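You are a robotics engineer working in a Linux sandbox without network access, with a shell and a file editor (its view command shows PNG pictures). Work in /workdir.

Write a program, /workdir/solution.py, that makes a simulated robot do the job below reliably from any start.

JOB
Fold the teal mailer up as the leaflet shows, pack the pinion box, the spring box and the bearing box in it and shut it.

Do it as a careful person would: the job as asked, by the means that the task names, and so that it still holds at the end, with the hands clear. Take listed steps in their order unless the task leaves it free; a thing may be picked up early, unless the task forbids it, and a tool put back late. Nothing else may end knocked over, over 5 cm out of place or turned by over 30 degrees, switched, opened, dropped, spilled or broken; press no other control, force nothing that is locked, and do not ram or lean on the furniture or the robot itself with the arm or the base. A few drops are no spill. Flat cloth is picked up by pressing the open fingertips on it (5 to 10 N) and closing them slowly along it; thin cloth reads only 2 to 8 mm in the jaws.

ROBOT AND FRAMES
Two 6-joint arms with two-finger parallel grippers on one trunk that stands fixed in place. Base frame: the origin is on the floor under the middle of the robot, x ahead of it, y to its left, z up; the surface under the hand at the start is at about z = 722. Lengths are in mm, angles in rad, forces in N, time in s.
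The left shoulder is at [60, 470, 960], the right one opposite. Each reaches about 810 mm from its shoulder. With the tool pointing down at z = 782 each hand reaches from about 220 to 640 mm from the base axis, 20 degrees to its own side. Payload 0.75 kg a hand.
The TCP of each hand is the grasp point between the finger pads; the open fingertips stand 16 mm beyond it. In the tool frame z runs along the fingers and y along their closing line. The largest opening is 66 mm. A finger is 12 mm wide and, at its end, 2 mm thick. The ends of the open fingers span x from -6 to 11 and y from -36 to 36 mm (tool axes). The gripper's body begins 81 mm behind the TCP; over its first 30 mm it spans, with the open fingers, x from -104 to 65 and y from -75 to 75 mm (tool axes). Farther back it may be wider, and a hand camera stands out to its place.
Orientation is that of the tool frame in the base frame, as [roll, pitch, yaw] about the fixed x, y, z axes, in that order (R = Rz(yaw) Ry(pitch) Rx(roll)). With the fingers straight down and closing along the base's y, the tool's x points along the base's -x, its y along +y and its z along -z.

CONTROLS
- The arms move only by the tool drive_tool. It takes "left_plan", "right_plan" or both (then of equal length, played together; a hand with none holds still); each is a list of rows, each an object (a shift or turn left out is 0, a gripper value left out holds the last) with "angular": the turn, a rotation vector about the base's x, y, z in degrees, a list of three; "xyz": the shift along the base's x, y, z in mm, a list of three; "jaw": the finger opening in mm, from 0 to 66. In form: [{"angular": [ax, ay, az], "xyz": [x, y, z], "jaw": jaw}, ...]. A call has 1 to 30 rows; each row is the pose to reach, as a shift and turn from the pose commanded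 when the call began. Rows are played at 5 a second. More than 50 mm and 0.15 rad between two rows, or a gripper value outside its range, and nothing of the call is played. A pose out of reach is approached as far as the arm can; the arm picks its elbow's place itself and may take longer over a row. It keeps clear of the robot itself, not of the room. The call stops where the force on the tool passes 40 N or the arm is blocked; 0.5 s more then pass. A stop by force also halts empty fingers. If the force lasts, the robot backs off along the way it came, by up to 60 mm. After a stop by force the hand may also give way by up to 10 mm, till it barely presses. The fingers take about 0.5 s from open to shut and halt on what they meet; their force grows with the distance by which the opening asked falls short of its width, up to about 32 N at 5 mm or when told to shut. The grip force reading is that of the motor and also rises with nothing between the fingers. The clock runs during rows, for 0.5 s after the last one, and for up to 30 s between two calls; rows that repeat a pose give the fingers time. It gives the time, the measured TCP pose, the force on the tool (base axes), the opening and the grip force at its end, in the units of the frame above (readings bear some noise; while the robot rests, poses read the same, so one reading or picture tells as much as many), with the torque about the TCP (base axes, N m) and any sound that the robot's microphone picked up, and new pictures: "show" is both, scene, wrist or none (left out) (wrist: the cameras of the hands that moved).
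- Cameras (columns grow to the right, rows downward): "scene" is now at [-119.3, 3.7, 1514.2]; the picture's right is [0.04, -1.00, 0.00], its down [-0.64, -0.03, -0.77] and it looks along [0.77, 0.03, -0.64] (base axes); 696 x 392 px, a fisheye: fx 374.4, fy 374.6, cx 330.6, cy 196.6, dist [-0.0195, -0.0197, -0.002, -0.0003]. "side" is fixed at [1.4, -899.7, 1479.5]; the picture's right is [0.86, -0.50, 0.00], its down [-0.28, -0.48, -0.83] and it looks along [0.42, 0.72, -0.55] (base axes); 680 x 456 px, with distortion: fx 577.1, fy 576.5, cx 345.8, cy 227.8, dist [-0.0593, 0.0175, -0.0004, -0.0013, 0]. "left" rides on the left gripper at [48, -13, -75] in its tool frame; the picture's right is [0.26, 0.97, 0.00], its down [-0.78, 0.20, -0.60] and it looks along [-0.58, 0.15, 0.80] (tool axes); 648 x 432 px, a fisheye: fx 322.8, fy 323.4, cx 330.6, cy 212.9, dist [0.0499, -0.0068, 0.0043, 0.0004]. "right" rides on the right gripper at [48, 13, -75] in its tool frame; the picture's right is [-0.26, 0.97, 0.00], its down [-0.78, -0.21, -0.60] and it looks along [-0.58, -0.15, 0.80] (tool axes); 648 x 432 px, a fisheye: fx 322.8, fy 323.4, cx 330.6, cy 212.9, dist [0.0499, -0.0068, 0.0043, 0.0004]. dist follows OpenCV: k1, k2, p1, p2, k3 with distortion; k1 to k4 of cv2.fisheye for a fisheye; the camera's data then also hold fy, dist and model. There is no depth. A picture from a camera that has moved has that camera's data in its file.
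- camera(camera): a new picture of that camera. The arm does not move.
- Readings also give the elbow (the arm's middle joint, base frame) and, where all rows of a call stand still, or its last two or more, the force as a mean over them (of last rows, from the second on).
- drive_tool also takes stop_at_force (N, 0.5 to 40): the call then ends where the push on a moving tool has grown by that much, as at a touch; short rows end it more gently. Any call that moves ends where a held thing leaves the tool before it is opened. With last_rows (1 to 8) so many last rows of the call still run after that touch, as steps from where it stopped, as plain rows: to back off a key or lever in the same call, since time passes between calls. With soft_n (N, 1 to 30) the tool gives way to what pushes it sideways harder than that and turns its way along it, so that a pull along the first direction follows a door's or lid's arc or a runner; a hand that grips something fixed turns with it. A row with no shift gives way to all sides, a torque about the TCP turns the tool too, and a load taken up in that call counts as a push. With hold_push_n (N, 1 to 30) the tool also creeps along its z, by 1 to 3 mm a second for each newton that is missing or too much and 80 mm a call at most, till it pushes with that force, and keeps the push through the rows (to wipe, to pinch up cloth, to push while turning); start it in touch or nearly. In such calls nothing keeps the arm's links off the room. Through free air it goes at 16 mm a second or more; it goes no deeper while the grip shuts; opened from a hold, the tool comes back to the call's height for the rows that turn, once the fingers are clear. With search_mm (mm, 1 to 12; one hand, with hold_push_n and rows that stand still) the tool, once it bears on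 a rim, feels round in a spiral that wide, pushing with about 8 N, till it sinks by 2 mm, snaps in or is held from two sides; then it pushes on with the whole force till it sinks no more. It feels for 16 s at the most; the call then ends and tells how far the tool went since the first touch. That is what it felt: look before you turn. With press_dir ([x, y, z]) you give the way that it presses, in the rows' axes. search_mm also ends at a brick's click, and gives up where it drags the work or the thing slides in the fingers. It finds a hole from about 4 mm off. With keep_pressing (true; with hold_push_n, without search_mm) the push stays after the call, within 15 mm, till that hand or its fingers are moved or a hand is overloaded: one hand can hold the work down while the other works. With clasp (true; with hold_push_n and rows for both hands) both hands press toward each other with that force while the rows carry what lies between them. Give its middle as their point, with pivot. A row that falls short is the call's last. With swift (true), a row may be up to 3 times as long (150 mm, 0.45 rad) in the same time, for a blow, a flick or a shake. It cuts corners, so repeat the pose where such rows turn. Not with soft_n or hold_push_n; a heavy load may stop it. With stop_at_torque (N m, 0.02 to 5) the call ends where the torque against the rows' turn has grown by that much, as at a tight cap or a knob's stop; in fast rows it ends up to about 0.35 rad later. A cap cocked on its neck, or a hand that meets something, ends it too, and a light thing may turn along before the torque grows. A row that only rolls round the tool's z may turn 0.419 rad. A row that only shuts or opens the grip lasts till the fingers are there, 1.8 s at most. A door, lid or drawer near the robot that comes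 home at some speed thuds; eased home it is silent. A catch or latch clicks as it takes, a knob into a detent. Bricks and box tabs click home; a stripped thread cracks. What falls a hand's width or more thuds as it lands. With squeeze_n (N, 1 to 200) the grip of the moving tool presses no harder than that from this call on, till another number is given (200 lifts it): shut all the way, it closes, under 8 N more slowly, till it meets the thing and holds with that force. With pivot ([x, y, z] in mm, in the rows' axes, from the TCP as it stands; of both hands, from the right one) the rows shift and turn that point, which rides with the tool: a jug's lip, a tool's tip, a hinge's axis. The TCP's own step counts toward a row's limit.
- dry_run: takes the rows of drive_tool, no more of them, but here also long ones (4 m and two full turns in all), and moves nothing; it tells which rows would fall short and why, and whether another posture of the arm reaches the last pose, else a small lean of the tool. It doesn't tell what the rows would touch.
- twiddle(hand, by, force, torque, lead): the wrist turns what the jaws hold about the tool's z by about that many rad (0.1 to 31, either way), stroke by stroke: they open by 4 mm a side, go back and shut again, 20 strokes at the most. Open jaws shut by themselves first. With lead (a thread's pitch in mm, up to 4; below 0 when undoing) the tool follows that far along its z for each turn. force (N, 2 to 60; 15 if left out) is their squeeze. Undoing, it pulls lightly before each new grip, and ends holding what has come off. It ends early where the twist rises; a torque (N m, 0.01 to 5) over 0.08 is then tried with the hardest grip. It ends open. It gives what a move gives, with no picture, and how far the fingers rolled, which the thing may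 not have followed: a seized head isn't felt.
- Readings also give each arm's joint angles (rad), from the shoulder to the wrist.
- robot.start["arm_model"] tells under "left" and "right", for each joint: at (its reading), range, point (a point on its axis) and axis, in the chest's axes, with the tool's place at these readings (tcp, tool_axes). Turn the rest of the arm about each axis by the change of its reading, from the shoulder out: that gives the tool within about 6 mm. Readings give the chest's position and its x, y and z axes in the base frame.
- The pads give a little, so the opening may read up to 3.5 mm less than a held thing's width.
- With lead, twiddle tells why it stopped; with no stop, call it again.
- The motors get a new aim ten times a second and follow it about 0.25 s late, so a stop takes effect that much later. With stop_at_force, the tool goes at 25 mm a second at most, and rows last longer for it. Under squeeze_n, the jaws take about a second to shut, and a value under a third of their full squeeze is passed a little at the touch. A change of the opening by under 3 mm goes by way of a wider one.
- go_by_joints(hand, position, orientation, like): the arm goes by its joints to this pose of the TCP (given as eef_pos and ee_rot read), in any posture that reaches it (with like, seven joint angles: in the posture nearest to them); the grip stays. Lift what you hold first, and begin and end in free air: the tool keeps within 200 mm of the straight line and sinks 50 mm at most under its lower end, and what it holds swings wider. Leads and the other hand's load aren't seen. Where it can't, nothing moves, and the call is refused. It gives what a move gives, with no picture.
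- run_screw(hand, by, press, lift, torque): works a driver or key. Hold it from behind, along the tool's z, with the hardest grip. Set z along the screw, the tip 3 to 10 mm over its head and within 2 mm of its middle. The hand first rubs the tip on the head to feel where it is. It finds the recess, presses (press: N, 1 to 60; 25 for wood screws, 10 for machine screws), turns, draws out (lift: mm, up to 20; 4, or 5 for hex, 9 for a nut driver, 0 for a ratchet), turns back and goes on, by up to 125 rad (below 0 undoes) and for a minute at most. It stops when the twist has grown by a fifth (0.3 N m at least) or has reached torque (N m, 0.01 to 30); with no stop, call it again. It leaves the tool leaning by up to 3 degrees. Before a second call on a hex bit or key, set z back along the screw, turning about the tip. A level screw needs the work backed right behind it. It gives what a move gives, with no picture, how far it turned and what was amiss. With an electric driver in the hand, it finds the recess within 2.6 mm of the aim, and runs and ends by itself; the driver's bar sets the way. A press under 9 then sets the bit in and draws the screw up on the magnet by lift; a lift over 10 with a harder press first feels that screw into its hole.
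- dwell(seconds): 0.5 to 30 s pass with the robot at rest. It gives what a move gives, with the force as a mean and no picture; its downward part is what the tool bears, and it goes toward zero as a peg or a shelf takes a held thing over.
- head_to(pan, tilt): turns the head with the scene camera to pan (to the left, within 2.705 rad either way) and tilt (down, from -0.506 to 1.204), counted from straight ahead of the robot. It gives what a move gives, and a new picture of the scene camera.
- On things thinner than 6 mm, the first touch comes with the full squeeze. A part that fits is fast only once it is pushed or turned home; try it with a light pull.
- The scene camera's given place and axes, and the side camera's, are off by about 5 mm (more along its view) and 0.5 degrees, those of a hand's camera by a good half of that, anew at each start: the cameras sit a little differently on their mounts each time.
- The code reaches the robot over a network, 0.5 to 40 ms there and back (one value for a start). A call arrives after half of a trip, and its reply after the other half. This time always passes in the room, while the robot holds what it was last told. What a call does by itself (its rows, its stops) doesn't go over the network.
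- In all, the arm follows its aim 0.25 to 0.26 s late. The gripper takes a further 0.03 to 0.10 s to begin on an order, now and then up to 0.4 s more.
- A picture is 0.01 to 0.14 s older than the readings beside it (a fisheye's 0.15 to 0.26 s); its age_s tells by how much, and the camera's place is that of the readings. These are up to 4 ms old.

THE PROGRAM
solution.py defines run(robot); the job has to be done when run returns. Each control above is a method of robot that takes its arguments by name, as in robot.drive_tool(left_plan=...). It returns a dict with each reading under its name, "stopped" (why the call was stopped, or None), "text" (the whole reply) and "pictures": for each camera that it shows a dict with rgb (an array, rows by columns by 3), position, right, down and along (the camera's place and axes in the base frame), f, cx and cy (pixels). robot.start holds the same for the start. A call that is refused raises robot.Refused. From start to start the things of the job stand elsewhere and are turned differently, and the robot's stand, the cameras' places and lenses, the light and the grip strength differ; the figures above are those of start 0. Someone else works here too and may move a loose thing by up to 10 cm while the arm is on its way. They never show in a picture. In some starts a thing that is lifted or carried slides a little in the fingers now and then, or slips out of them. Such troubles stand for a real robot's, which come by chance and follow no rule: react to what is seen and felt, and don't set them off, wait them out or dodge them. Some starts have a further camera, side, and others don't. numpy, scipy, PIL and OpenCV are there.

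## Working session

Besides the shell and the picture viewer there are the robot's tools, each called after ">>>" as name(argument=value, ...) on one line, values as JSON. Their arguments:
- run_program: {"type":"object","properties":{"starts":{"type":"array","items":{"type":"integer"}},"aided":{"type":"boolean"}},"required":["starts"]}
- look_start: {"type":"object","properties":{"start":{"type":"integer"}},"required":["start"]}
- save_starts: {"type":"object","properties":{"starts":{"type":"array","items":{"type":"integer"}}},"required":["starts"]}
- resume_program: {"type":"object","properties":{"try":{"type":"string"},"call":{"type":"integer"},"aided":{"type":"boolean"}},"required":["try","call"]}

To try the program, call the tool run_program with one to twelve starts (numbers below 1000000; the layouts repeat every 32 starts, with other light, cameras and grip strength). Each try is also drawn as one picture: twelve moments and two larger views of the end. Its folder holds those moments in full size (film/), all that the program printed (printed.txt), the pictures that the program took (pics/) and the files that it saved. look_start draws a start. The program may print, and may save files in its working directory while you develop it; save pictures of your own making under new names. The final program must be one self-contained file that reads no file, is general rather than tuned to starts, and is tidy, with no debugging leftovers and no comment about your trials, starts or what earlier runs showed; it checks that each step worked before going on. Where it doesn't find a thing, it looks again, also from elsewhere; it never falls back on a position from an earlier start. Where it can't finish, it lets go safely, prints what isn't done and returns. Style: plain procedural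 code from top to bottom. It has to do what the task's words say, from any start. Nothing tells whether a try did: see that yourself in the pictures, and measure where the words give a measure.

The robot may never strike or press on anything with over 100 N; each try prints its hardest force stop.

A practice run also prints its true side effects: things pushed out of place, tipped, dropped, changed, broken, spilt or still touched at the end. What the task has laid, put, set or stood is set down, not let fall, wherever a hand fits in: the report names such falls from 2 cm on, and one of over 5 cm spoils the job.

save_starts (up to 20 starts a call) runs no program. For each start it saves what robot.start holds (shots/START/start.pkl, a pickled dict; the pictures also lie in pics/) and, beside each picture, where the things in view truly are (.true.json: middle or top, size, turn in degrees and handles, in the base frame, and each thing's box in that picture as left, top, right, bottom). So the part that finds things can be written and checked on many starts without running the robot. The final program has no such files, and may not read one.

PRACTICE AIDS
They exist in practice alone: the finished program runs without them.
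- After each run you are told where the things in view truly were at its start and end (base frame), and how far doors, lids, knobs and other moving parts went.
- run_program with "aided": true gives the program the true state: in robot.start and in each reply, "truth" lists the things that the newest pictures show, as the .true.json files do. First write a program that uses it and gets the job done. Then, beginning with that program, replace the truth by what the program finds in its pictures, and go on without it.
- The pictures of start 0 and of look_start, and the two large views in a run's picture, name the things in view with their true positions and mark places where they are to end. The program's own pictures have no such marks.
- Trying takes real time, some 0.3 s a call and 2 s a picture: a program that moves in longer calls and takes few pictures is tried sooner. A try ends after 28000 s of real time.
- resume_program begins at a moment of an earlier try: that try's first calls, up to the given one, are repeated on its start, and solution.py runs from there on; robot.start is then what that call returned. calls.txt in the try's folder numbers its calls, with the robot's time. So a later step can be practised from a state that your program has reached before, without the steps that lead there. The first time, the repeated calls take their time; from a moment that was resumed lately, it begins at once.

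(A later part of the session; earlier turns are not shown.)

```bash
cd /workdir; ls; ls dev; cat dev/core.py
```

```text
dev
pics
runs
shots
solution.py
start0
__pycache__
blank.png
cal1.pkl
calposes.py
coll.py
core.py
dv.py
flat.py
job.py
kin.py
lib.py
model.py
mont.py
off.py
util.py
import numpy as np
from scipy.spatial.transform import Rotation

# ---------------------------------------------------------------- arm model
HANDS = ("left", "right")
SHOULDER = {"left": np.array([60.0, 470, 960]), "right": np.array([60.0, -470, 960])}
SIGNS = {"left": np.array([-1.0, 1, 1, -1, 1, -1]), "right": np.ones(6)}
LOW = np.array([-3.05, -1.81, 0.04, -3.05, -1.83, -3.05])
HIGH = np.array([3.05, 1.22, 3.10, 3.05, 2.19, 3.05])
FLANGE = np.array([[0.0, 0, 1], [0, 1, 0], [-1, 0, 0]])
DOWN = np.diag([-1.0, 1, -1])
LAG = np.array([4.5, 12.5, 7.0, 2.5, 2.5, 6.0]) * 1e-3      # rad that friction holds a joint back
GIVE = np.array([5.0, 4.3, 4.0, 15.0, 5.0, 50.0]) * 1e-6    # rad per N mm
rad = np.radians
ARM = {}


def rot_x(a):
    c, s = np.cos(a), np.sin(a)
    return np.array([[1, 0, 0], [0, c, -s], [0, s, c]])


def rot_y(a):
    c, s = np.cos(a), np.sin(a)
    return np.array([[c, 0, s], [0, 1, 0], [-s, 0, c]])


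def rot_z(a):
    c, s = np.cos(a), np.sin(a)
    return np.array([[c, -s, 0], [s, c, 0], [0, 0, 1]])


def rotvec(R):
    return Rotation.from_matrix(R).as_rotvec()


def rotmat(w):
    return Rotation.from_rotvec(w).as_matrix()


def orient(heading, tilt, spin=0):
    """Tool axes: fingers tilted from the vertical toward a heading, then spun about themselves (degrees)."""
    return rot_z(rad(heading)) @ rot_y(-rad(tilt)) @ DOWN @ rot_z(rad(spin))


def chain(hand, q):
    """TCP, tool axes, joint axes and points on these axes."""
    q = q * SIGNS[hand]
    R1 = rot_z(q[0])
    R2 = R1 @ rot_y(q[1])
    elbow = SHOULDER[hand] + R2 @ [60, 0, 300]
    R3 = R2 @ rot_y(q[2] - np.pi / 2)
    wrist = elbow + 300 * R3[:, 0]
    R4 = R3 @ rot_x(q[3])
    R5 = R4 @ rot_y(q[4])
    axes = np.array([R1[:, 2], R1[:, 1], R1[:, 1], R3[:, 0], R4[:, 1], R5[:, 0]]) * SIGNS[hand][:, None]
    points = np.array([SHOULDER[hand], SHOULDER[hand], elbow, wrist, wrist, wrist])
    return wrist + 199.7 * R5[:, 0], R5 @ rot_x(q[5]) @ FLANGE, axes, points


def solve(hand, P, R, like=None):
    """Joint angles for a pose (the wrist posture nearest to like), or None beyond the arm's length."""
    w = P - 199.7 * R[:, 2] - SHOULDER[hand]
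    flat, dist, upper = np.hypot(w[0], w[1]), np.linalg.norm(w), np.hypot(60, 300)
    if dist > upper + 299.5:
        return None
    lean = np.arctan2(flat, w[2]) - np.arccos((upper ** 2 + dist ** 2 - 300 ** 2) / (2 * upper * dist))
    bend = np.pi - np.arccos((upper ** 2 + 300 ** 2 - dist ** 2) / (600 * upper))
    q1, q2, q3 = np.arctan2(w[1], w[0]), lean - np.arctan2(60, 300), bend + np.arctan2(60, 300)
    M = (rot_z(q1) @ rot_y(q2 + q3 - np.pi / 2)).T @ R @ FLANGE.T
    q4, q5, q6 = np.arctan2(M[1, 0], -M[2, 0]), np.arccos(np.clip(M[0, 0], -1, 1)), np.arctan2(M[0, 1], M[0, 2])
    both = [np.array([q1, q2, q3, q4, q5, q6]) * SIGNS[hand],
            np.array([q1, q2, q3, q4 - np.copysign(np.pi, q4), -q5, q6 - np.copysign(np.pi, q6)]) * SIGNS[hand]]
    if like is None:
        return both[0] if abs(q4) < 1.9 else both[1]
    return min(both, key=lambda q: np.abs(q - like).sum())


def sag(hand, q):
    """How far each joint hangs off its command under the arm's weight."""
    P, R, axes, points = chain(hand, q)
    load = lambda at: np.cross(at - points, [0, 0, -1e-6]).__mul__(axes).sum(1)
    return (load(points[2]) * [0, 49, 0, 0, 0, 0] + load(points[3]) * [0, -17, 45, 0, 0, 0]
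            + load(P) * [0, 35, -4, 51, 17, 0] + (load(P - 100 * R[:, 0]) - load(P)) * [0, 0, 0, -22, -18, 39])


# ---------------------------------------------------------------- moving
class Trouble(Exception):
    """The job cannot go on as planned."""


def read_pose(reply, hand):
    return np.array(reply[hand + "_eef_pos"]), Rotation.from_euler("xyz", reply[hand + "_ee_rot"]).as_matrix()


def take_readings(reply):
    for hand, arm in ARM.items():
        joints = np.delete(np.array(reply[hand + "_joint angles"]), 2)
        arm["pose"] = read_pose(reply, hand)
        fine = solve(hand, *arm["pose"], like=joints)
        arm["read"] = fine if fine is not None and np.abs(fine - joints).max() < 0.02 else joints
        arm["force"] = np.array(reply.get(hand + "_mean force", reply[hand + "_ft_force"]))
        arm["width"] = reply[hand + "_gripper_width"]


def begin(robot):
    for hand in HANDS:
        ARM[hand] = dict(offset=np.zeros(6), mount=np.zeros(6), sense=np.zeros(6), bias=np.zeros(6),
                         push=np.zeros(3), jaw=66.0)
    take_readings(robot.start)
    for hand, arm in ARM.items():
        arm["goal"] = arm["read"].copy()
        arm["command"] = (chain(hand, arm["read"] - sag(hand, arm["read"]))[0], DOWN)


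def hand_pose(hand, key="read"):
    """Where the hand truly is (or, with key "goal", where it was last sent)."""
    return chain(hand, ARM[hand][key] + ARM[hand]["offset"])[:2]


def joints_for(hand, P, R, like=None):
    q = solve(hand, P, R, like)
    if q is None or (q - ARM[hand]["offset"] < LOW + 0.03).any() or (q - ARM[hand]["offset"] > HIGH - 0.03).any():
        raise Trouble("the %s hand cannot reach %s" % (hand, np.round(P)))
    return q - ARM[hand]["offset"]


def stations(hand, way, step):
    """Cuts a way of (TCP, axes, jaw, push, free) into rows of (joints, jaw, push); free legs go by the joints."""
    arm = ARM[hand]
    q, jaw, push, rows = arm["goal"], arm["jaw"], arm["push"], []
    for P1, R1, jaw1, push1, free in way:
        P0, R0 = chain(hand, q + arm["offset"])[:2]
        q0, jaw0, push0 = q, jaw, push
        P1, R1 = P0 if P1 is None else P1, R0 if R1 is None else R1
        jaw, push = jaw if jaw1 is None else jaw1, np.zeros(3) if push1 is None else np.array(push1, float)
        turn = rotvec(R1 @ R0.T)
        count = max(np.linalg.norm(P1 - P0) / step, np.linalg.norm(turn) / min(0.11, step / 100), 1)
        if free:
            q1 = joints_for(hand, P1, R1)
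            count = max(count, np.abs(q1 - q0).max() / 0.12)
        count = int(np.ceil(count - 1e-6))
        for t in np.arange(1, count + 1) / count:
            q = q0 + (q1 - q0) * t if free else joints_for(hand, P0 + (P1 - P0) * t, rotmat(turn * t) @ R0, q)
            rows.append((q, jaw0 + (jaw - jaw0) * t, push0 + (push - push0) * t))
    return rows


def aims(hand, rows):
    """Commanded poses that make the soft arm pass through these rows, no step larger than is allowed."""
    arm = ARM[hand]
    last, sense, pose, out = arm["goal"], arm["sense"], arm["command"], []
    for q, jaw, push in rows:
        sense = np.clip(sense + (q - last) / 0.002, -1, 1)
        P, R, axes, points = chain(hand, q)
        torque = np.cross(axes, P + 16 * R[:, 2] - points) @ push
        P, R = chain(hand, q - sag(hand, q) + arm["bias"] + LAG * sense + GIVE * torque)[:2]
        turn = rotvec(R @ pose[1].T)
        count = int(max(np.linalg.norm(P - pose[0]) / 48, np.linalg.norm(turn) / 0.145)) + 1
        for t in np.arange(1, count + 1) / count:
            out.append(dict(command=(pose[0] + (P - pose[0]) * t, rotmat(turn * t) @ pose[1]),
                            goal=last + (q - last) * t, sense=sense, jaw=jaw, push=push))
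        last, pose = q, (P, R)
    return out


def play(robot, rows, show="none", **options):
    """Plays rows of both hands together. A stopped call makes the measured pose the new starting point."""
    plans = {hand: aims(hand, r) for hand, r in rows.items()}
    total = max(len(p) for p in plans.values())
    for first in range(0, total, 30):
        last, call = min(first + 30, total), {}
        for hand, plan in plans.items():
            P0, R0 = ARM[hand]["command"]
            part = [plan[min(i, len(plan) - 1)] for i in range(first, last)]
            call[hand + "_plan"] = [dict(xyz=(a["command"][0] - P0).tolist(), jaw=float(a["jaw"]),
                                         angular=np.degrees(rotvec(a["command"][1] @ R0.T)).tolist()) for a in part]
            ARM[hand].update(part[-1])
        reply = robot.drive_tool(show=show if last == total else "none", **call, **options)
        take_readings(reply)
        if reply["stopped"] or "out of reach" in reply["text"]:
            for hand in plans:
                arm = ARM[hand]
                arm.update(command=arm["pose"], goal=arm["read"], sense=np.zeros(6), push=np.zeros(3), bias=np.zeros(6))
            raise Trouble(reply["stopped"] or [l for l in reply["text"].split("\n") if "out of reach" in l][0])
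    return reply


def move(robot, step=20, left=None, right=None, **options):
    ways = {hand: way for hand, way in zip(HANDS, (left, right)) if way}
    return play(robot, {hand: stations(hand, way, step) for hand, way in ways.items()}, **options)


def trim(robot, hands, tolerance=1.0, rounds=2):
    """In free air: corrects what is left between the goal and the readings."""
    for _ in range(rounds):
        rows = {}
        for hand in hands:
            arm = ARM[hand]
            miss = arm["goal"] - arm["read"]
            if np.linalg.norm(hand_pose(hand)[0] - hand_pose(hand, "goal")[0]) > tolerance:
                arm["bias"] = np.clip(arm["bias"] + miss, -0.04, 0.04)
                arm["sense"] = np.clip(arm["sense"] + miss / 0.002 * (np.abs(miss) > 0.002), -1, 1)
                rows[hand] = [(arm["goal"], arm["jaw"], arm["push"])]
        if not rows:
            break
        play(robot, rows)
```

```bash
cd /workdir; cat dev/model.py dev/job.py dev/dv.py; cat solution.py
```

```text
from core import *

# ---------------------------------------------------------------- the mailer
# Its frame: x toward the lid, y to the left of that, the origin on the table under the middle of the base.
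X, Y, Z = np.eye(3)
HINGES = {"front": ("base", -X, 51.5), "back": ("base", X, 51.5), "lid": ("back", X, 112.5), "tuck": ("lid", X, 212)}
for side, out in (("left", Y), ("right", -Y)):
    HINGES.update({side + " front ear": ("front", out, 79.5), side + " back ear": ("back", out, 79.5),
                   side + " wing": ("lid", out, 72.5), side + " outer": ("base", out, 83.3),
                   side + " top": (side + " outer", out, 144.5), side + " inner": (side + " top", out, 151.5)})


def panel_frame(name, angles):
    """Turn and shift that take a panel from the flat blank to its folded place."""
    if name == "base":
        return np.eye(3), np.zeros(3)
    parent, out, distance = HINGES[name]
    R0, t0 = panel_frame(parent, angles)
    R, at = rotmat(np.cross(out, Z) * rad(angles.get(name, 0))), out * distance + 1.5 * Z
    return R0 @ R, t0 + R0 @ (at - R @ at)


def axes_from(along, closing):
    return np.column_stack([np.cross(closing, along), closing, along])
from model import *

BOX = {}


def frame_point(p):
    return BOX["at"] + BOX["axes"] @ np.array(p, float)


def tip_to(p, R, jaw=None, push=None, finger=0.0, free=False):
    """A leg that takes a fingertip (finger mm along the closing line) to p, all in the mailer's frame."""
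    R = BOX["axes"] @ R
    return (frame_point(p) - R @ [2, finger, 16], R, jaw, None if push is None else BOX["axes"] @ push, free)


def heading_of(v):
    return np.degrees(np.arctan2(v[1], v[0]))


def clamp_lift(robot, name, across, length, flip=1, top=38, force=18, squeeze=10, low=2.4, gap=2.5):
    """One finger presses at the hinge, the other on the flap's edge; rolling the hand tips the flap up."""
    _, out, distance = HINGES[name]
    hinge, span = out * distance + np.array(across, float) + 3 * Z, min(66, length + 10)
    inside, level, press = span - length - gap, np.degrees(low / span), -force * Z

    def leg(lift, tilt, jaw, width, push=None, free=False):
        return tip_to(hinge - out * inside + lift * Z, orient(heading_of(-out), tilt, 90 * flip),
                      jaw, push, flip * width / 2, free)

    move(robot, step=40, left=[leg(70, level, span, span, None, True), leg(6, level, span, span)])
    trim(robot, ["left"])
    move(robot, step=4, left=[leg(0, level, span, span), leg(0, level, span, span, press)])
    move(robot, step=4, left=[leg(0, level, span - 14, span - gap, press)] * 2, squeeze_n=squeeze)
    width = ARM["left"]["width"]
    try:
        move(robot, step=12, left=[leg(0, -t, span - 14, width, press) for t in np.linspace(0, top, 5)[1:]])
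        say(robot, 'rolled', 'left')
    except Trouble as e:
        print("clamp", e)
    move(robot, step=15, left=[leg(0.5, -top, span - 14, width), leg(2, -top, span, width), leg(15, -top, span, width), leg(60, 0, span, width)], squeeze_n=200)


def carry(robot, grip, goal, yaw):
    """Slides the gripped mailer over the table; grip is the leg's arguments in the mailer's frame."""
    start, yaw0, way = BOX["at"], BOX["yaw"], []
    for t in np.arange(1, 13) / 12:
        set_frame(start + (np.array([*goal, start[2]]) - start) * t, yaw0 + (yaw - yaw0) * t)
        way.append(tip_to(*grip))
    move(robot, step=14, left=way)


def set_frame(at, yaw):
    BOX.update(at=np.array(at, float), yaw=yaw, axes=rot_z(rad(yaw)))


EAR_GRIP, EAR_HAND = np.array([81.7, 102, 1.8]), orient(180, 2.5, -90)


def take_ear(robot):
    R, p = EAR_HAND, EAR_GRIP
    move(robot, step=40, left=[tip_to(p + 40 * Z, R, 66, free=True), tip_to(p + 7 * Z, R)])
    trim(robot, ["left"])
    move(robot, step=4, left=[tip_to(p, R, 66, -2 * Z), tip_to(p, R, 46, -2 * Z), tip_to(p, R, 46, -2 * Z)], squeeze_n=20)
    say(robot, 'ear held', 'left')


def drag_by_ear(robot, goal, yaw):
    R, p = EAR_HAND, EAR_GRIP
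    take_ear(robot)
    carry(robot, (p + 4 * Z, R), goal, yaw)
    say(robot, 'carried', 'left')
    move(robot, step=20, left=[tip_to(p + 2 * Z, R), tip_to(p + 2 * Z, R, 66), tip_to(p + 2 * Z, R, 66), tip_to(p + 40 * Z, R)])


def lift_by_ear(robot, top=50):
    def leg(angle, lift=1, jaw=None):
        turn, shift = panel_frame("back", {"back": angle})
        return tip_to(turn @ (EAR_GRIP + lift * Z) + shift, turn @ EAR_HAND, jaw)

    take_ear(robot)
    move(robot, step=10, left=[leg(a) for a in np.linspace(0, top, 6)])
    say(robot, 'lifted', 'left')
    move(robot, step=12, left=[leg(top * 0.7), leg(top * 0.45), leg(top * 0.45, 2, 66), leg(top * 0.45, 2, 66), leg(top * 0.45, 70)], squeeze_n=200)
    say(robot, 'let go', 'left')


def hold(robot, p, heading=70, tilt=45, spin=90, force=18):
    """The right hand presses the mailer on the table with its shut fingertips."""
    R, p = orient(heading, tilt, spin), np.array([*p, 4.0])
    move(robot, step=40, right=[tip_to(p + 70 * Z - 30 * R[:, 2], R, 0, free=True), tip_to(p + 8 * Z, R)])
    move(robot, step=5, right=[tip_to(p, R), tip_to(p, R, push=-force * Z)])
    BOX["hold"] = p, R


def unhold(robot, away=60):
    p, R = BOX["hold"]
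    move(robot, step=20, right=[tip_to(p + 6 * Z, R), tip_to(p + 15 * Z - away * R[:, 2], R)])


def on_arc(name, across, radius, angle, off=1.5):
    """A point on the outer face of a panel that is hinged to the base."""
    _, out, distance = HINGES[name]
    c, s = np.cos(rad(angle)), np.sin(rad(angle))
    return out * (distance + radius * c + off * s) + np.array(across, float) + Z * (1.5 + radius * s - off * c)


FRONT_FLIP = 1


def front_leg(angle, push=None, back=0.0, lift=0.0, free=False):
    """The near finger's pad at the front wall's upper edge; past the upright, its tip on the wall."""
    jaw, tilt = np.interp(angle, [60, 140], [66, 38]), np.interp(angle, [15, 90], [3, 20])
    p = on_arc("front", 24 * Y, 61, angle)
    if angle < 70:
        p = p + (rot_y(-rad(tilt)) @ Z) * -min(14, p[2] - 2.5)
    else:
        p = on_arc("front", 24 * Y, 47, angle)
    return tip_to(p - back * X + lift * Z, orient(0, tilt, 90 * FRONT_FLIP), jaw, push, -FRONT_FLIP * jaw / 2, free)


def front_wall(robot):
    leg = front_leg
    move(robot, step=40, left=[leg(10, None, 4, 50, True), leg(10, None, 4, 4)])
    move(robot, step=8, left=[leg(10, None, 4)] + [leg(a) for a in (12, 17, 24, 32, 45, 60, 75, 95)])
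    say(robot, 'up', 'left')
    move(robot, step=12, left=[leg(a) for a in (120, 135, 143)] + [leg(143, [2, 0, -3])])
    say(robot, 'over', 'left')
    for i in range(3):
        move(robot, step=12, left=[leg(a) for a in (128, 115, 130, 143)] + [leg(143, [2, 0, -3])])
        say(robot, 'again', 'left')
    move(robot, step=15, left=[leg(a) for a in (120, 95, 75, 60)] + [leg(60, None, 5, 70)])
    say(robot, 'back', 'left')


BACK_SPIN = -90


def back_leg(radius, angle, y=42, push=None, free=False):
    return tip_to(on_arc("back", y * Y, radius, angle), orient(-105, np.interp(angle, [10, 40], [45, 55]), BACK_SPIN), 0, push, 0, free)


def back_wall(robot):
    leg = back_leg
    move(robot, step=40, left=[leg(190, 35, 105, free=True), leg(190, 7, 100), leg(182, 6, 55)])
    move(robot, step=22, left=[leg(r, a) for r, a in ((178, 20), (175, 35), (172, 50), (170, 65), (168, 80), (168, 100))])
    say(robot, 'up', 'left')
    for a in (120, 146):
        move(robot, step=22, left=[leg(168, b) for b in (a - 10, a)])
        say(robot, 'a%d' % a, 'left')
    for i in range(2):
        move(robot, step=22, left=[leg(168, a) for a in (135, 120, 135, 147)])
        say(robot, 'again', 'left')
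    move(robot, step=22, left=[leg(168, a) for a in (135, 115, 95, 80, 65, 55)] + [leg(200, 55, 110)])
    say(robot, 'back', 'left')


def on_panel(name, p):
    turn, shift = panel_frame(name, BOX["angles"])
    return turn @ np.array(p, float) + shift


def drag_by_tuck(robot, goal, yaw):
    R, p = orient(0, 0, 90), on_panel("tuck", [246, 35, 1.5])
    move(robot, step=40, left=[tip_to(p + [0, 100, 45], R, 66, free=True), tip_to(p + 45 * Z, R), tip_to(p, R)])
    move(robot, left=[tip_to(p, R, 0)] * 2)
    say(robot, 'tuck held', 'left')
    carry(robot, (p + 4 * Z, R), goal, yaw)
    move(robot, step=20, left=[tip_to(p, R), tip_to(p, R, 50), tip_to(p, R, 66), tip_to(p + 45 * Z, R)])


def say(*a): pass
import pickle, os, copy
import core
from core import *
import lib
np.set_printoptions(suppress=True,precision=1,linewidth=200)
G={'c':np.zeros(3),'M':np.eye(3),'tip':{h:np.array([2,0,16.]) for h in HANDS},'n':0}
class Spy:
    """wraps the robot: remembers the last reply"""
    def __init__(s,robot): s.rb=robot; s.start=robot.start; s.last=robot.start; s.Refused=robot.Refused
    def __getattr__(s,k):
        def f(**kw):
            r=getattr(s.rb,k)(**kw); G['n']+=1
            s.last=r
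            for l in r['text'].split('\n'):
                if 'sound' in l or 'heard' in l or 'click' in l or 'microph' in l: print('   SOUND',l)
            return r
        return f
def init(robot,cal,resume=None):
    r=Spy(robot)
    if resume:
        a,g=pickle.load(open('/workdir/runs/%s.pkl'%resume,'rb')); ARM.update(a); G.update(g); take_readings(robot.start); return r
    begin(r); lib.devcal(cal)
    for h in HANDS: ARM[h]['offset']=lib.CAL[h][0]
    frame(r); return r
def mark(name):
    pickle.dump((ARM,G),open(name+'.pkl','wb')); print('MARK',name,G['n'])
def frame(r):
    m=lib.mailer(r.last)
    if m: G['c'],G['M']=m
    else: print('no mailer in truth')
def W(h,p,R=None,jaw=None,push=None,free=False):
    if R is None: R=G['R'+h]
    G['R'+h]=R; Rw=G['M']@R
    return (G['c']+G['M']@np.array(p,float)-Rw@G['tip'][h],Rw,jaw,None if push is None else G['M']@np.array(push,float),free)
def where(h):
    P,R=hand_pose(h); return G['M'].T@(P+R@G['tip'][h]-G['c'])
def mv(r,h,*way,step=15,**kw): return move(r,step=step,**{h:[W(h,*w) for w in way]},**kw)
def fly(r,h,p,R,jaw=None): return move(r,step=40,**{h:[W(h,p,R,jaw,None,True)]})
def short(n): return ''.join(w[0] for w in n.split()).upper() if ' ' in n else n
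def say(r,t,h='right'):
    m=lib.mailer(r.last); mm='box(%.0f,%.0f,%.0f)'%(*(G['M'].T@(m[0]-G['c']))[:2],np.degrees(rotvec(m[1]@G['M'].T))[2]) if m else ''
    tl=[x['tilt'] for x in r.last['truth'] if x['name']=='teal mailer' and x['tilt']]
    print(t,where(h),'F',np.round(G['M'].T@ARM[h]['force']).astype(int),'j%.0f'%ARM[h]['width'],' '.join('%s=%.0f'%(short(k),v) for k,v in lib.angles(r.last).items() if abs(v)>1.9),mm,('tilt%s'%tl if tl else ''),flush=True)
def pic(r,c): return r.camera(camera=c)['pictures'][c]
from model import *
def T(h,p,R,jaw=None,push=None,free=False,y=0):
    G['tip'][h]=np.array([2,y,16.]); return W(h,p,R,jaw,push,free)
def safe(f,*a,**k):
    try: return f(*a,**k)
    except Trouble as e: print('   TROUBLE',e)
def clamp(r,h,name,across,L,top=35,N=14,flip=False):
    _,o,dist=HINGES[name]; H=o*dist+np.array(across,float)+3*Z; hd=np.degrees(np.arctan2(-o[1],-o[0])); J0=min(66,L+10); sg=-1 if flip else 1
    def w(far,z,t,J,push=None,free=False): return T(h,H-o*far+z*Z,orient(hd,t,90*sg),J,push,free,sg*J/2)
    f0=J0-L-4; t0=np.degrees(2.4/J0); D=[0,0,-N]
    move(r,step=40,**{h:[w(f0,60,t0,J0,None,True),w(f0,6,t0,J0)]}); trim(r,[h])
    move(r,step=4,**{h:[w(f0,0,t0,J0),w(f0,0,t0,J0,D),w(f0-3,0,t0,J0-6,D),w(f0-6,0,t0,J0-12,D)]}); say(r,'clamp',h)
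    safe(move,r,step=12,**{h:[w(f0-8,0,-top,J0-15,D)]}); say(r,'turn',h)
    move(r,step=15,**{h:[w(f0-4,3,-top,J0),w(f0-4,12,-top,J0)]}); say(r,'off',h)
def held(h,name,ang,p,gamma=0,jaw=0,push=None,free=False,flip=False):
    """tool lying in the panel's plane, tip at flat point p, leaning by gamma from the outward direction (ccw)"""
    R,t=panel_frame(name,ang); o=rot_z(rad(gamma))@HINGES[name][1]
    return T(h,R@np.array([*p,1.5])+t,R@axes_from(-o,-Z if flip else Z),jaw,push,free)
def scoop(h,name,across,L,flip=False,J=24):
    _,o,dist=HINGES[name]; H=o*dist+np.array(across,float); hd=np.degrees(np.arctan2(-o[1],-o[0])); sg=-1 if flip else 1
    def w(rr,z,t,J,push=None): return T(h,H+o*rr+z*Z,orient(hd,t,90*sg),J,push,False,-sg*max(J,3)/2)
    way=[w(L+8,25,10,50),w(L+6,10,45,J),w(L+4,2,45,J),w(L-9,2,45,J)]
    for a,j in ((15,J-4),(25,12),(35,6),(45,0)): way.append(w((L-12)*np.cos(rad(a)),(L-12)*np.sin(rad(a)),45,j))
    return way
import job
_frame=frame
def frame(r):
    _frame(r); y=np.degrees(rotvec(G['M'])[2]); y0=job.BOX.get('yaw',0); job.set_frame(G['c'],y+360*round((y0-y)/360)); G['BOX']=job.BOX
_say=say
def say(r,t,h='right'):
    if 'at' in job.BOX: G['c'],G['M']=job.BOX['at'],job.BOX['axes']
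    G['tip'][h]=np.array([2,0,16.]); _say(r,t,h)
job.say=say
_init=init
def init(robot,cal,resume=None):
    r=_init(robot,cal,resume)
    if resume and 'BOX' in G: job.BOX.update(G['BOX']); G['BOX']=job.BOX
    return r
LAST={}
def ang(r,name):
    for t in r.last.get('truth',[]):
        if 'now' in t: G.setdefault('ang',{})[t['name'].replace('teal mailer ','')]=t['now']
    return G['ang'].get(name,0)

NAMES={'front wall':'front','back wall':'back','lid':'lid','tuck flap':'tuck'}
for sd in ('left','right'): NAMES.update({sd+' front ear':sd+' front ear',sd+' back ear':sd+' back ear',sd+' lid wing':sd+' wing',sd+' outer wall':sd+' outer',sd+' wall top':sd+' top',sd+' inner wall':sd+' inner'})
_frame2=frame
def frame(r):
    _frame2(r); A=job.BOX.setdefault('angles',{})
    for t in r.last.get('truth',[]):
        k=t['name'].replace('teal mailer ','')
        if 'now' in t and k in NAMES: A[NAMES[k]]=t['now']
def look(r,*cams):
    """refreshes the truth list with new pictures"""
    for c in cams or ('scene',):
        r.camera(camera=c); frame(r)
    print('  look',np.round(job.BOX['at'][:2]),'%.0f'%job.BOX['yaw'],' '.join('%s=%.0f'%(short(k),v) for k,v in job.BOX['angles'].items() if abs(v)>2.4))
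import sys; sys.path.insert(0,'/workdir/dev')
from dv import *
from job import *
from dv import say
def run(robot):
    r=init(robot,7,'031_start7/0'); h='left'
    hold(r,(-33,-77),70,47,0); say(r,'hold'); frame(r)
    lift_by_ear(r); frame(r); mark('a')
    back_wall(r); unhold(r); look(r,'side','scene'); mark('b')
    drag_by_tuck(r,(385,130),-3); say(r,'moved',h); frame(r); mark('c')
    move(r,step=40,left=[tip_to([-40,100,240],orient(0,0,90))])
    clamp_lift(r,'front',[0,30,0],61,top=35); say(r,'front',h); frame(r); mark('d')
    hold(r,(28,-35),85,45,90,22); frame(r)
    front_wall(r); look(r,'side'); mark('e')
```

```bash
cd /workdir; cat dev/off.py dev/coll.py dev/flat.py dev/util.py dev/mont.py
```

```text
"""offline: walks rows without a robot and reports margins"""
import core, dv
from dv import *
def cloud(J):
    P=[]
    for x in (-22,22):
        for y in (-75,0,75):
            for z in (-78,-103): P.append((x,y,z))
    for x,ys,zs in ((62,(-33,33),(-75,-97)),(-115,(-21,21),(-97,-145)),(-60,(-21,21),(-97,-145))):
        P+=[(x,y,z) for y in ys for z in zs]
    for z in (-130,-200,-230): P+=[(35*np.cos(a),35*np.sin(a),z) for a in np.arange(8)*np.pi/4]
    return np.array(P,float)
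CL=cloud(0); LOG=[]
def fake_play(robot,rows,show='none',**o):
    for h,rs in rows.items():
        for q,j,p in rs:
            P,R=chain(h,q)[:2]; C=CL@R.T+P
            deck=np.max([C[:,0]-179,C[:,2]-850],0).min()
            LOG.append((h,q,C[:,2].min()-722,deck,np.abs(q-ARM[h]['goal']).max()))
            ARM[h].update(goal=q,read=q,jaw=j,push=p,width=j)
core.play=fake_play; core.trim=lambda *a,**k:None; dv.trim=core.trim
def reset(c,yaw):
    LOG.clear(); G['c']=np.array([*c,722.]); G['M']=rot_z(rad(yaw))
    for h,s in (('left',1),('right',-1)):
        q=solve(h,np.array([330.,125*s,1000]),DOWN); ARM[h]=dict(offset=np.zeros(6),goal=q,read=q,jaw=66.,push=np.zeros(3))
def report(skip=0):
    L=LOG[skip:]; Q=np.array([l[1] for l in L])
    return 'lim%.2f q5 %.2f tab%.0f deck%.0f dq%.2f'%(np.minimum(Q-LOW,HIGH-Q).min(),np.abs(Q[:,4]).min(),min(l[2] for l in L),min(l[3] for l in L),max(l[4] for l in L))
dv.say=lambda *a,**k:None
import job
job.say=dv.say; job.trim=core.trim
_reset=reset
def reset(c,yaw):
    _reset(c,yaw); job.set_frame([*c,722],yaw)
def check(label,c,yaw,f,*a,skip=None,**k):
    reset(c,yaw)
    try: f(None,*a,**k); s=report(len(LOG)//3 if skip is None else skip)
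    except Trouble as e: s='FAIL %d '%len(LOG)+str(e)[-18:]
    return '%s: %s'%(label,s)
"""offline clearance between a gripper and the mailer's panels (mailer frame)"""
from model import *
import cv2
def mir(P,s): return [(x,s*y) for x,y in P]
OUT={'base':[(-51.5,-83),(51.5,-83),(51.5,83),(-51.5,83)],'front':[(-112.5,-82),(-51.5,-82),(-51.5,82),(-112.5,82)],'back':[(112.5,-82),(51.5,-82),(51.5,82),(112.5,82)],
 'lid':[(112.5,-74),(212,-74),(212,74),(112.5,74)],'tuck':[(212,-68.5),(246,-68.5),(260.5,-62.5),(266.5,-48),(266.5,48),(260.5,62.5),(246,68.5),(212,68.5)]}
EAR=[(110.3,80),(109,103.5),(95,129),(58,129),(54.3,125.5),(54.3,80)]
for sd,s in (('left',1),('right',-1)):
    OUT[sd+' back ear']=mir(EAR,s); OUT[sd+' front ear']=mir([(-x,y) for x,y in EAR],s)
    OUT[sd+' wing']=mir([(204.5,74),(187,125.5),(157,125.5),(145,117.5),(130,104.5),(119,90),(114.5,77),(114.5,74)],s)
    OUT[sd+' outer']=mir([(-52.8,83.3),(52.8,83.3),(52.8,144.5),(-52.8,144.5)],s); OUT[sd+' top']=mir([(-52.8,144.5),(52.8,144.5),(52.8,151.5),(-52.8,151.5)],s)
    OUT[sd+' inner']=mir([(-49.3,151.5),(49.3,151.5),(46,211),(-46,211)],s)
PTS={}
for k,P in OUT.items():
    P=np.array(P,float); L=[a+(b-a)*t for a,b in zip(P,np.roll(P,-1,0)) for t in np.arange(0,1,3/np.linalg.norm(b-a))]
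    L+=[(x,y) for x in np.arange(P[:,0].min(),P[:,0].max(),5) for y in np.arange(P[:,1].min(),P[:,1].max(),5) if cv2.pointPolygonTest(P.astype(np.float32),(float(x),float(y)),False)>0]
    PTS[k]=np.c_[np.array(L),np.full(len(L),1.5)]
def boxes(J):
    B=[('rail',(-22,-75,-103),(22,75,-78)),('body',(-32,-32,-230),(32,32,-103)),('cam',(22,-30,-97),(72,30,-75)),('d405',(-115,-21,-145),(-60,21,-97)),('brk',(-60,-15,-125),(-22,15,-100))]
    for z in np.arange(16,-78,-3.):
        zz=z-1.5; hx=np.interp(-zz,[-16,0,50],[5,8,27]); cx=np.interp(-zz,[-16,50],[2,0]); th=np.interp(-zz,[-16,0,20,40,78],[2,8,17,24,28])
        nm='tip' if z>5 else 'fin'
        B+=[(nm+'+',(cx-hx,J/2,z-3),(cx+hx,J/2+th,z)),(nm+'-',(cx-hx,-J/2-th,z-3),(cx+hx,-J/2,z))]
    return B
def posed(ang):
    out={}
    for k,P in PTS.items():
        R,t=panel_frame(k,ang); out[k]=P@R.T+t
    return out
def clear(P,R,J,ang,lim=8,skip=()):
    B=boxes(J); lo=np.array([b[1] for b in B]); hi=np.array([b[2] for b in B]); res={}
    for k,W in posed(ang).items():
        if k in skip: continue
        Q=(W-P)@R; Q=Q[(np.abs(Q[:,1])<95)&(Q[:,2]<35)&(np.abs(Q[:,0])<135)]
        if not len(Q): continue
        d=np.maximum(lo[None]-Q[:,None],Q[:,None]-hi[None]); dist=(np.linalg.norm(np.maximum(d,0),axis=2)+np.minimum(d[...,:2].max(2),0)*(d.max(2)<0)).min(0)-1.5
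        for b,v in zip(B,dist):
            if v<lim: res[b[0],k]=min(res.get((b[0],k),99),v)
    return res
def hand_pts(P,R,J):
    L=[]
    for n,a,b in boxes(J):
        g=[np.linspace(a[i],b[i],max(2,int((b[i]-a[i])/12)+1)) for i in range(3)]; L.append(np.stack(np.meshgrid(*g),-1).reshape(-1,3))
    return np.vstack(L)@R.T+P
def hands(a,b):
    from scipy.spatial import cKDTree
    return cKDTree(hand_pts(*a)).query(hand_pts(*b))[0].min()
def tool(p,R,J=0,finger=0): return np.array(p,float)-R@[2,finger,16],R,J
def fmt(res): return ' '.join('%s/%s=%.0f'%(a,b,v) for (a,b),v in sorted(res.items(),key=lambda x:x[1]))
from util import *; from kin import *
from scipy.ndimage import map_coordinates
HALF=[(266.5,0),(266.5,48),(260.5,62.5),(246,68.5),(212,68.5),(212,74),(204.5,74),(187,125.5),(157,125.5),(145,117.5),(130,104.5),(119,90),(114.5,77),(110.3,82),(109,103.5),(95,129),(58,129),(52.8,129),(52.8,147),(49.3,147),(46,211),(-46,211),(-49.3,147),(-52.8,147),(-52.8,129),(-58,129),(-95,129),(-109,103.5),(-110.3,82),(-112.5,82),(-112.5,10)]
def samples(half=HALF,d=4):
    P=[];N=[]
    for sg in (1,-1):
        for a,b in zip(half[:-1],half[1:]):
            a=np.array(a,float);b=np.array(b,float);L=np.linalg.norm(b-a)
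            if L<7: continue
            t=(b-a)/L
            for s in np.arange(2.5,L-2.4,d):
                p=a+t*s
                if abs(p[0])<12: continue
                P.append([p[0],sg*p[1],3]);N.append([t[1],-sg*t[0],0])
    return np.array(P),np.array(N)
def teal(rgb):
    f=cv2.GaussianBlur(rgb.astype(np.float32),(0,0),0.7); r,g,b=f[...,0],f[...,1],f[...,2]
    return (np.minimum(g,b*1.1)-r), f.max(2)
def fitflat(p,c,Rm,PN=None,sched=(40,30,20,12,8,5,3,3)):
    P,N=PN or samples(); T,V=teal(p['rgb']); p=dict(p)
    lvl=np.percentile(T[T>20],50); W=P@Rm.T+c; WN=N@Rm.T
    R0=np.array([p['right'],p['down'],p['along']]).T; U,_,Vt=np.linalg.svd(R0); R0=U@Vt; C0=p['position'].copy()
    def cam(x):
        R=ex(x[3:]/200)@R0; q=dict(p); q.update(position=C0+x[:3],right=R[:,0],down=R[:,1],along=R[:,2]); return q
    x=np.zeros(6); H,Wd=T.shape
    for rad in sched:
        q=cam(x); uv=project(q,W); t=project(q,W+np.cross([0,0,1],WN))-uv; t/=np.linalg.norm(t,axis=1)[:,None]; n=np.c_[t[:,1],-t[:,0]]
        n*=np.sign(((project(q,W+WN)-uv)*n).sum(1))[:,None]
        s=np.arange(-rad-3,rad+3.1,0.5); S=uv[:,None]+n[:,None]*s[None,:,None]
        tv=map_coordinates(T,[S[...,1],S[...,0]],order=1,cval=np.nan); vv=map_coordinates(V,[S[...,1],S[...,0]],order=1,cval=0)
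        g=np.nan_to_num(tv[:,:-4]-tv[:,4:]); g=g[:,4:-4]; ss=s[6:-6]
        ok=(np.nan_to_num(tv[:,:-12])>0.5*lvl)&(np.nan_to_num(tv[:,12:],nan=99)<0.15*lvl)&(vv[:,12:]>100)
        g2=np.where(ok,g,0)*(1-0.3*np.abs(ss)/rad); k=g2.argmax(1); good=g2.max(1)>0.2*lvl
        # half level crossing
        d=np.zeros(len(k))
        for i in np.where(good)[0]:
            seg=tv[i,k[i]:k[i]+13]; hi=seg[:2].mean(); lo=seg[-2:].mean(); d[i]=ss[k[i]]-3.25+0.5*np.clip((seg-lo)/(hi-lo),0,1).sum()
        J=np.array([((project(cam(x+e),W)-uv)*n).sum(1) for e in np.eye(6)*0.1]).T/0.1
        dx=np.zeros(6)
        for it in range(8):
            res=d-J@dx; w=good/(1+(res/max(0.7,rad/5))**2)
            dx=np.linalg.solve((J.T*w)@J+np.eye(6)*0.01,(J.T*w)@d-0.01*x)
        x=x+dx
    q=cam(x); inl=good&(np.abs(res)<1.5)
    scale=np.abs(((project(q,W+WN)-uv)*n).sum(1))
    return q,dict(n=inl.sum(),ng=good.sum(),rms=np.sqrt((res[inl]**2).mean()),res=np.where(good,res/scale,np.nan),x=x,scale=scale,H=(J.T*w)@J)
def mpose(T):
    m=T['teal mailer']; a=np.array(T['teal mailer front wall']['pivot']) if 0 else None
    c=np.array(m['centre']); c[2]=722; return c,rz(np.radians(m['yaw']+90))
import numpy as np, cv2, json, pickle, glob
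from PIL import Image
def load_pic(path):
    p=json.load(open(path.replace('.png','.json')))
    p={k:(np.array(v) if isinstance(v,list) else v) for k,v in p.items()}
    p['rgb']=np.array(Image.open(path).convert('RGB'))
    return p
def project(p,P):
    P=np.asarray(P,float); d=P-p['position']
    x=d@p['right']; y=d@p['down']; z=d@p['along']
    k=p['dist']
    if p['model']=='fisheye':
        r=np.hypot(x,y)+1e-9; t=np.arctan2(r,z); t2=t*t
        td=t*(1+t2*(k[0]+t2*(k[1]+t2*(k[2]+t2*k[3]))))
        u=x/r*td; v=y/r*td
    else:
        a=x/z;b=y/z;r2=a*a+b*b; f=1+r2*(k[0]+r2*(k[1]+r2*k[4]))
        u=a*f+2*k[2]*a*b+k[3]*(r2+2*a*a); v=b*f+k[2]*(r2+2*b*b)+2*k[3]*a*b
    return np.stack([p['cx']+p['f']*u,p['cy']+p['fy']*v],-1)
def ortho(p,z,x0,x1,y0,y1,s=1.0):
    xs=np.arange(x1,x0,-1/s); ys=np.arange(y1,y0,-1/s)
    X,Y=np.meshgrid(xs,ys,indexing='ij')
    uv=project(p,np.stack([X,Y,np.full_like(X,z)],-1)).astype(np.float32)
    return cv2.remap(p['rgb'],uv[...,0],uv[...,1],cv2.INTER_CUBIC)
def truth(s):
    T={}
    for f in glob.glob(f'/workdir/shots/{s}/pics/*.true.json'):
        for t in json.load(open(f))['things']: T[t['name']]=t
    return T
def start(s): return pickle.load(open(f'/workdir/shots/{s}/start.pkl','rb'))
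import sys
from PIL import Image, ImageDraw
def mont(files,out,cols=3,scale=1.0,crop=None):
    ims=[Image.open(f).convert('RGB') for f in files]
    if crop: ims=[i.crop(crop) for i in ims]
    ims=[i.resize((int(i.width*scale),int(i.height*scale)),Image.LANCZOS) for i in ims]
    w=max(i.width for i in ims);h=max(i.height for i in ims)
    cols=min(cols,len(ims)); rows=(len(ims)+cols-1)//cols
    W=Image.new('RGB',(w*cols,h*rows))
    for k,i in enumerate(ims):
        ImageDraw.Draw(i).text((3,3),files[k].split('/')[-1],fill=(255,255,0))
        W.paste(i,(w*(k%cols),h*(k//cols)))
    W.save(out)
if __name__=='__main__':
    a=sys.argv[1:]; cols=int(a[0]); scale=float(a[1]); crop=None; a=a[2:]
    if ',' in a[0]: crop=tuple(int(v) for v in a[0].split(',')); a=a[1:]
    mont(a,'/tmp/m.png',cols,scale,crop)
```

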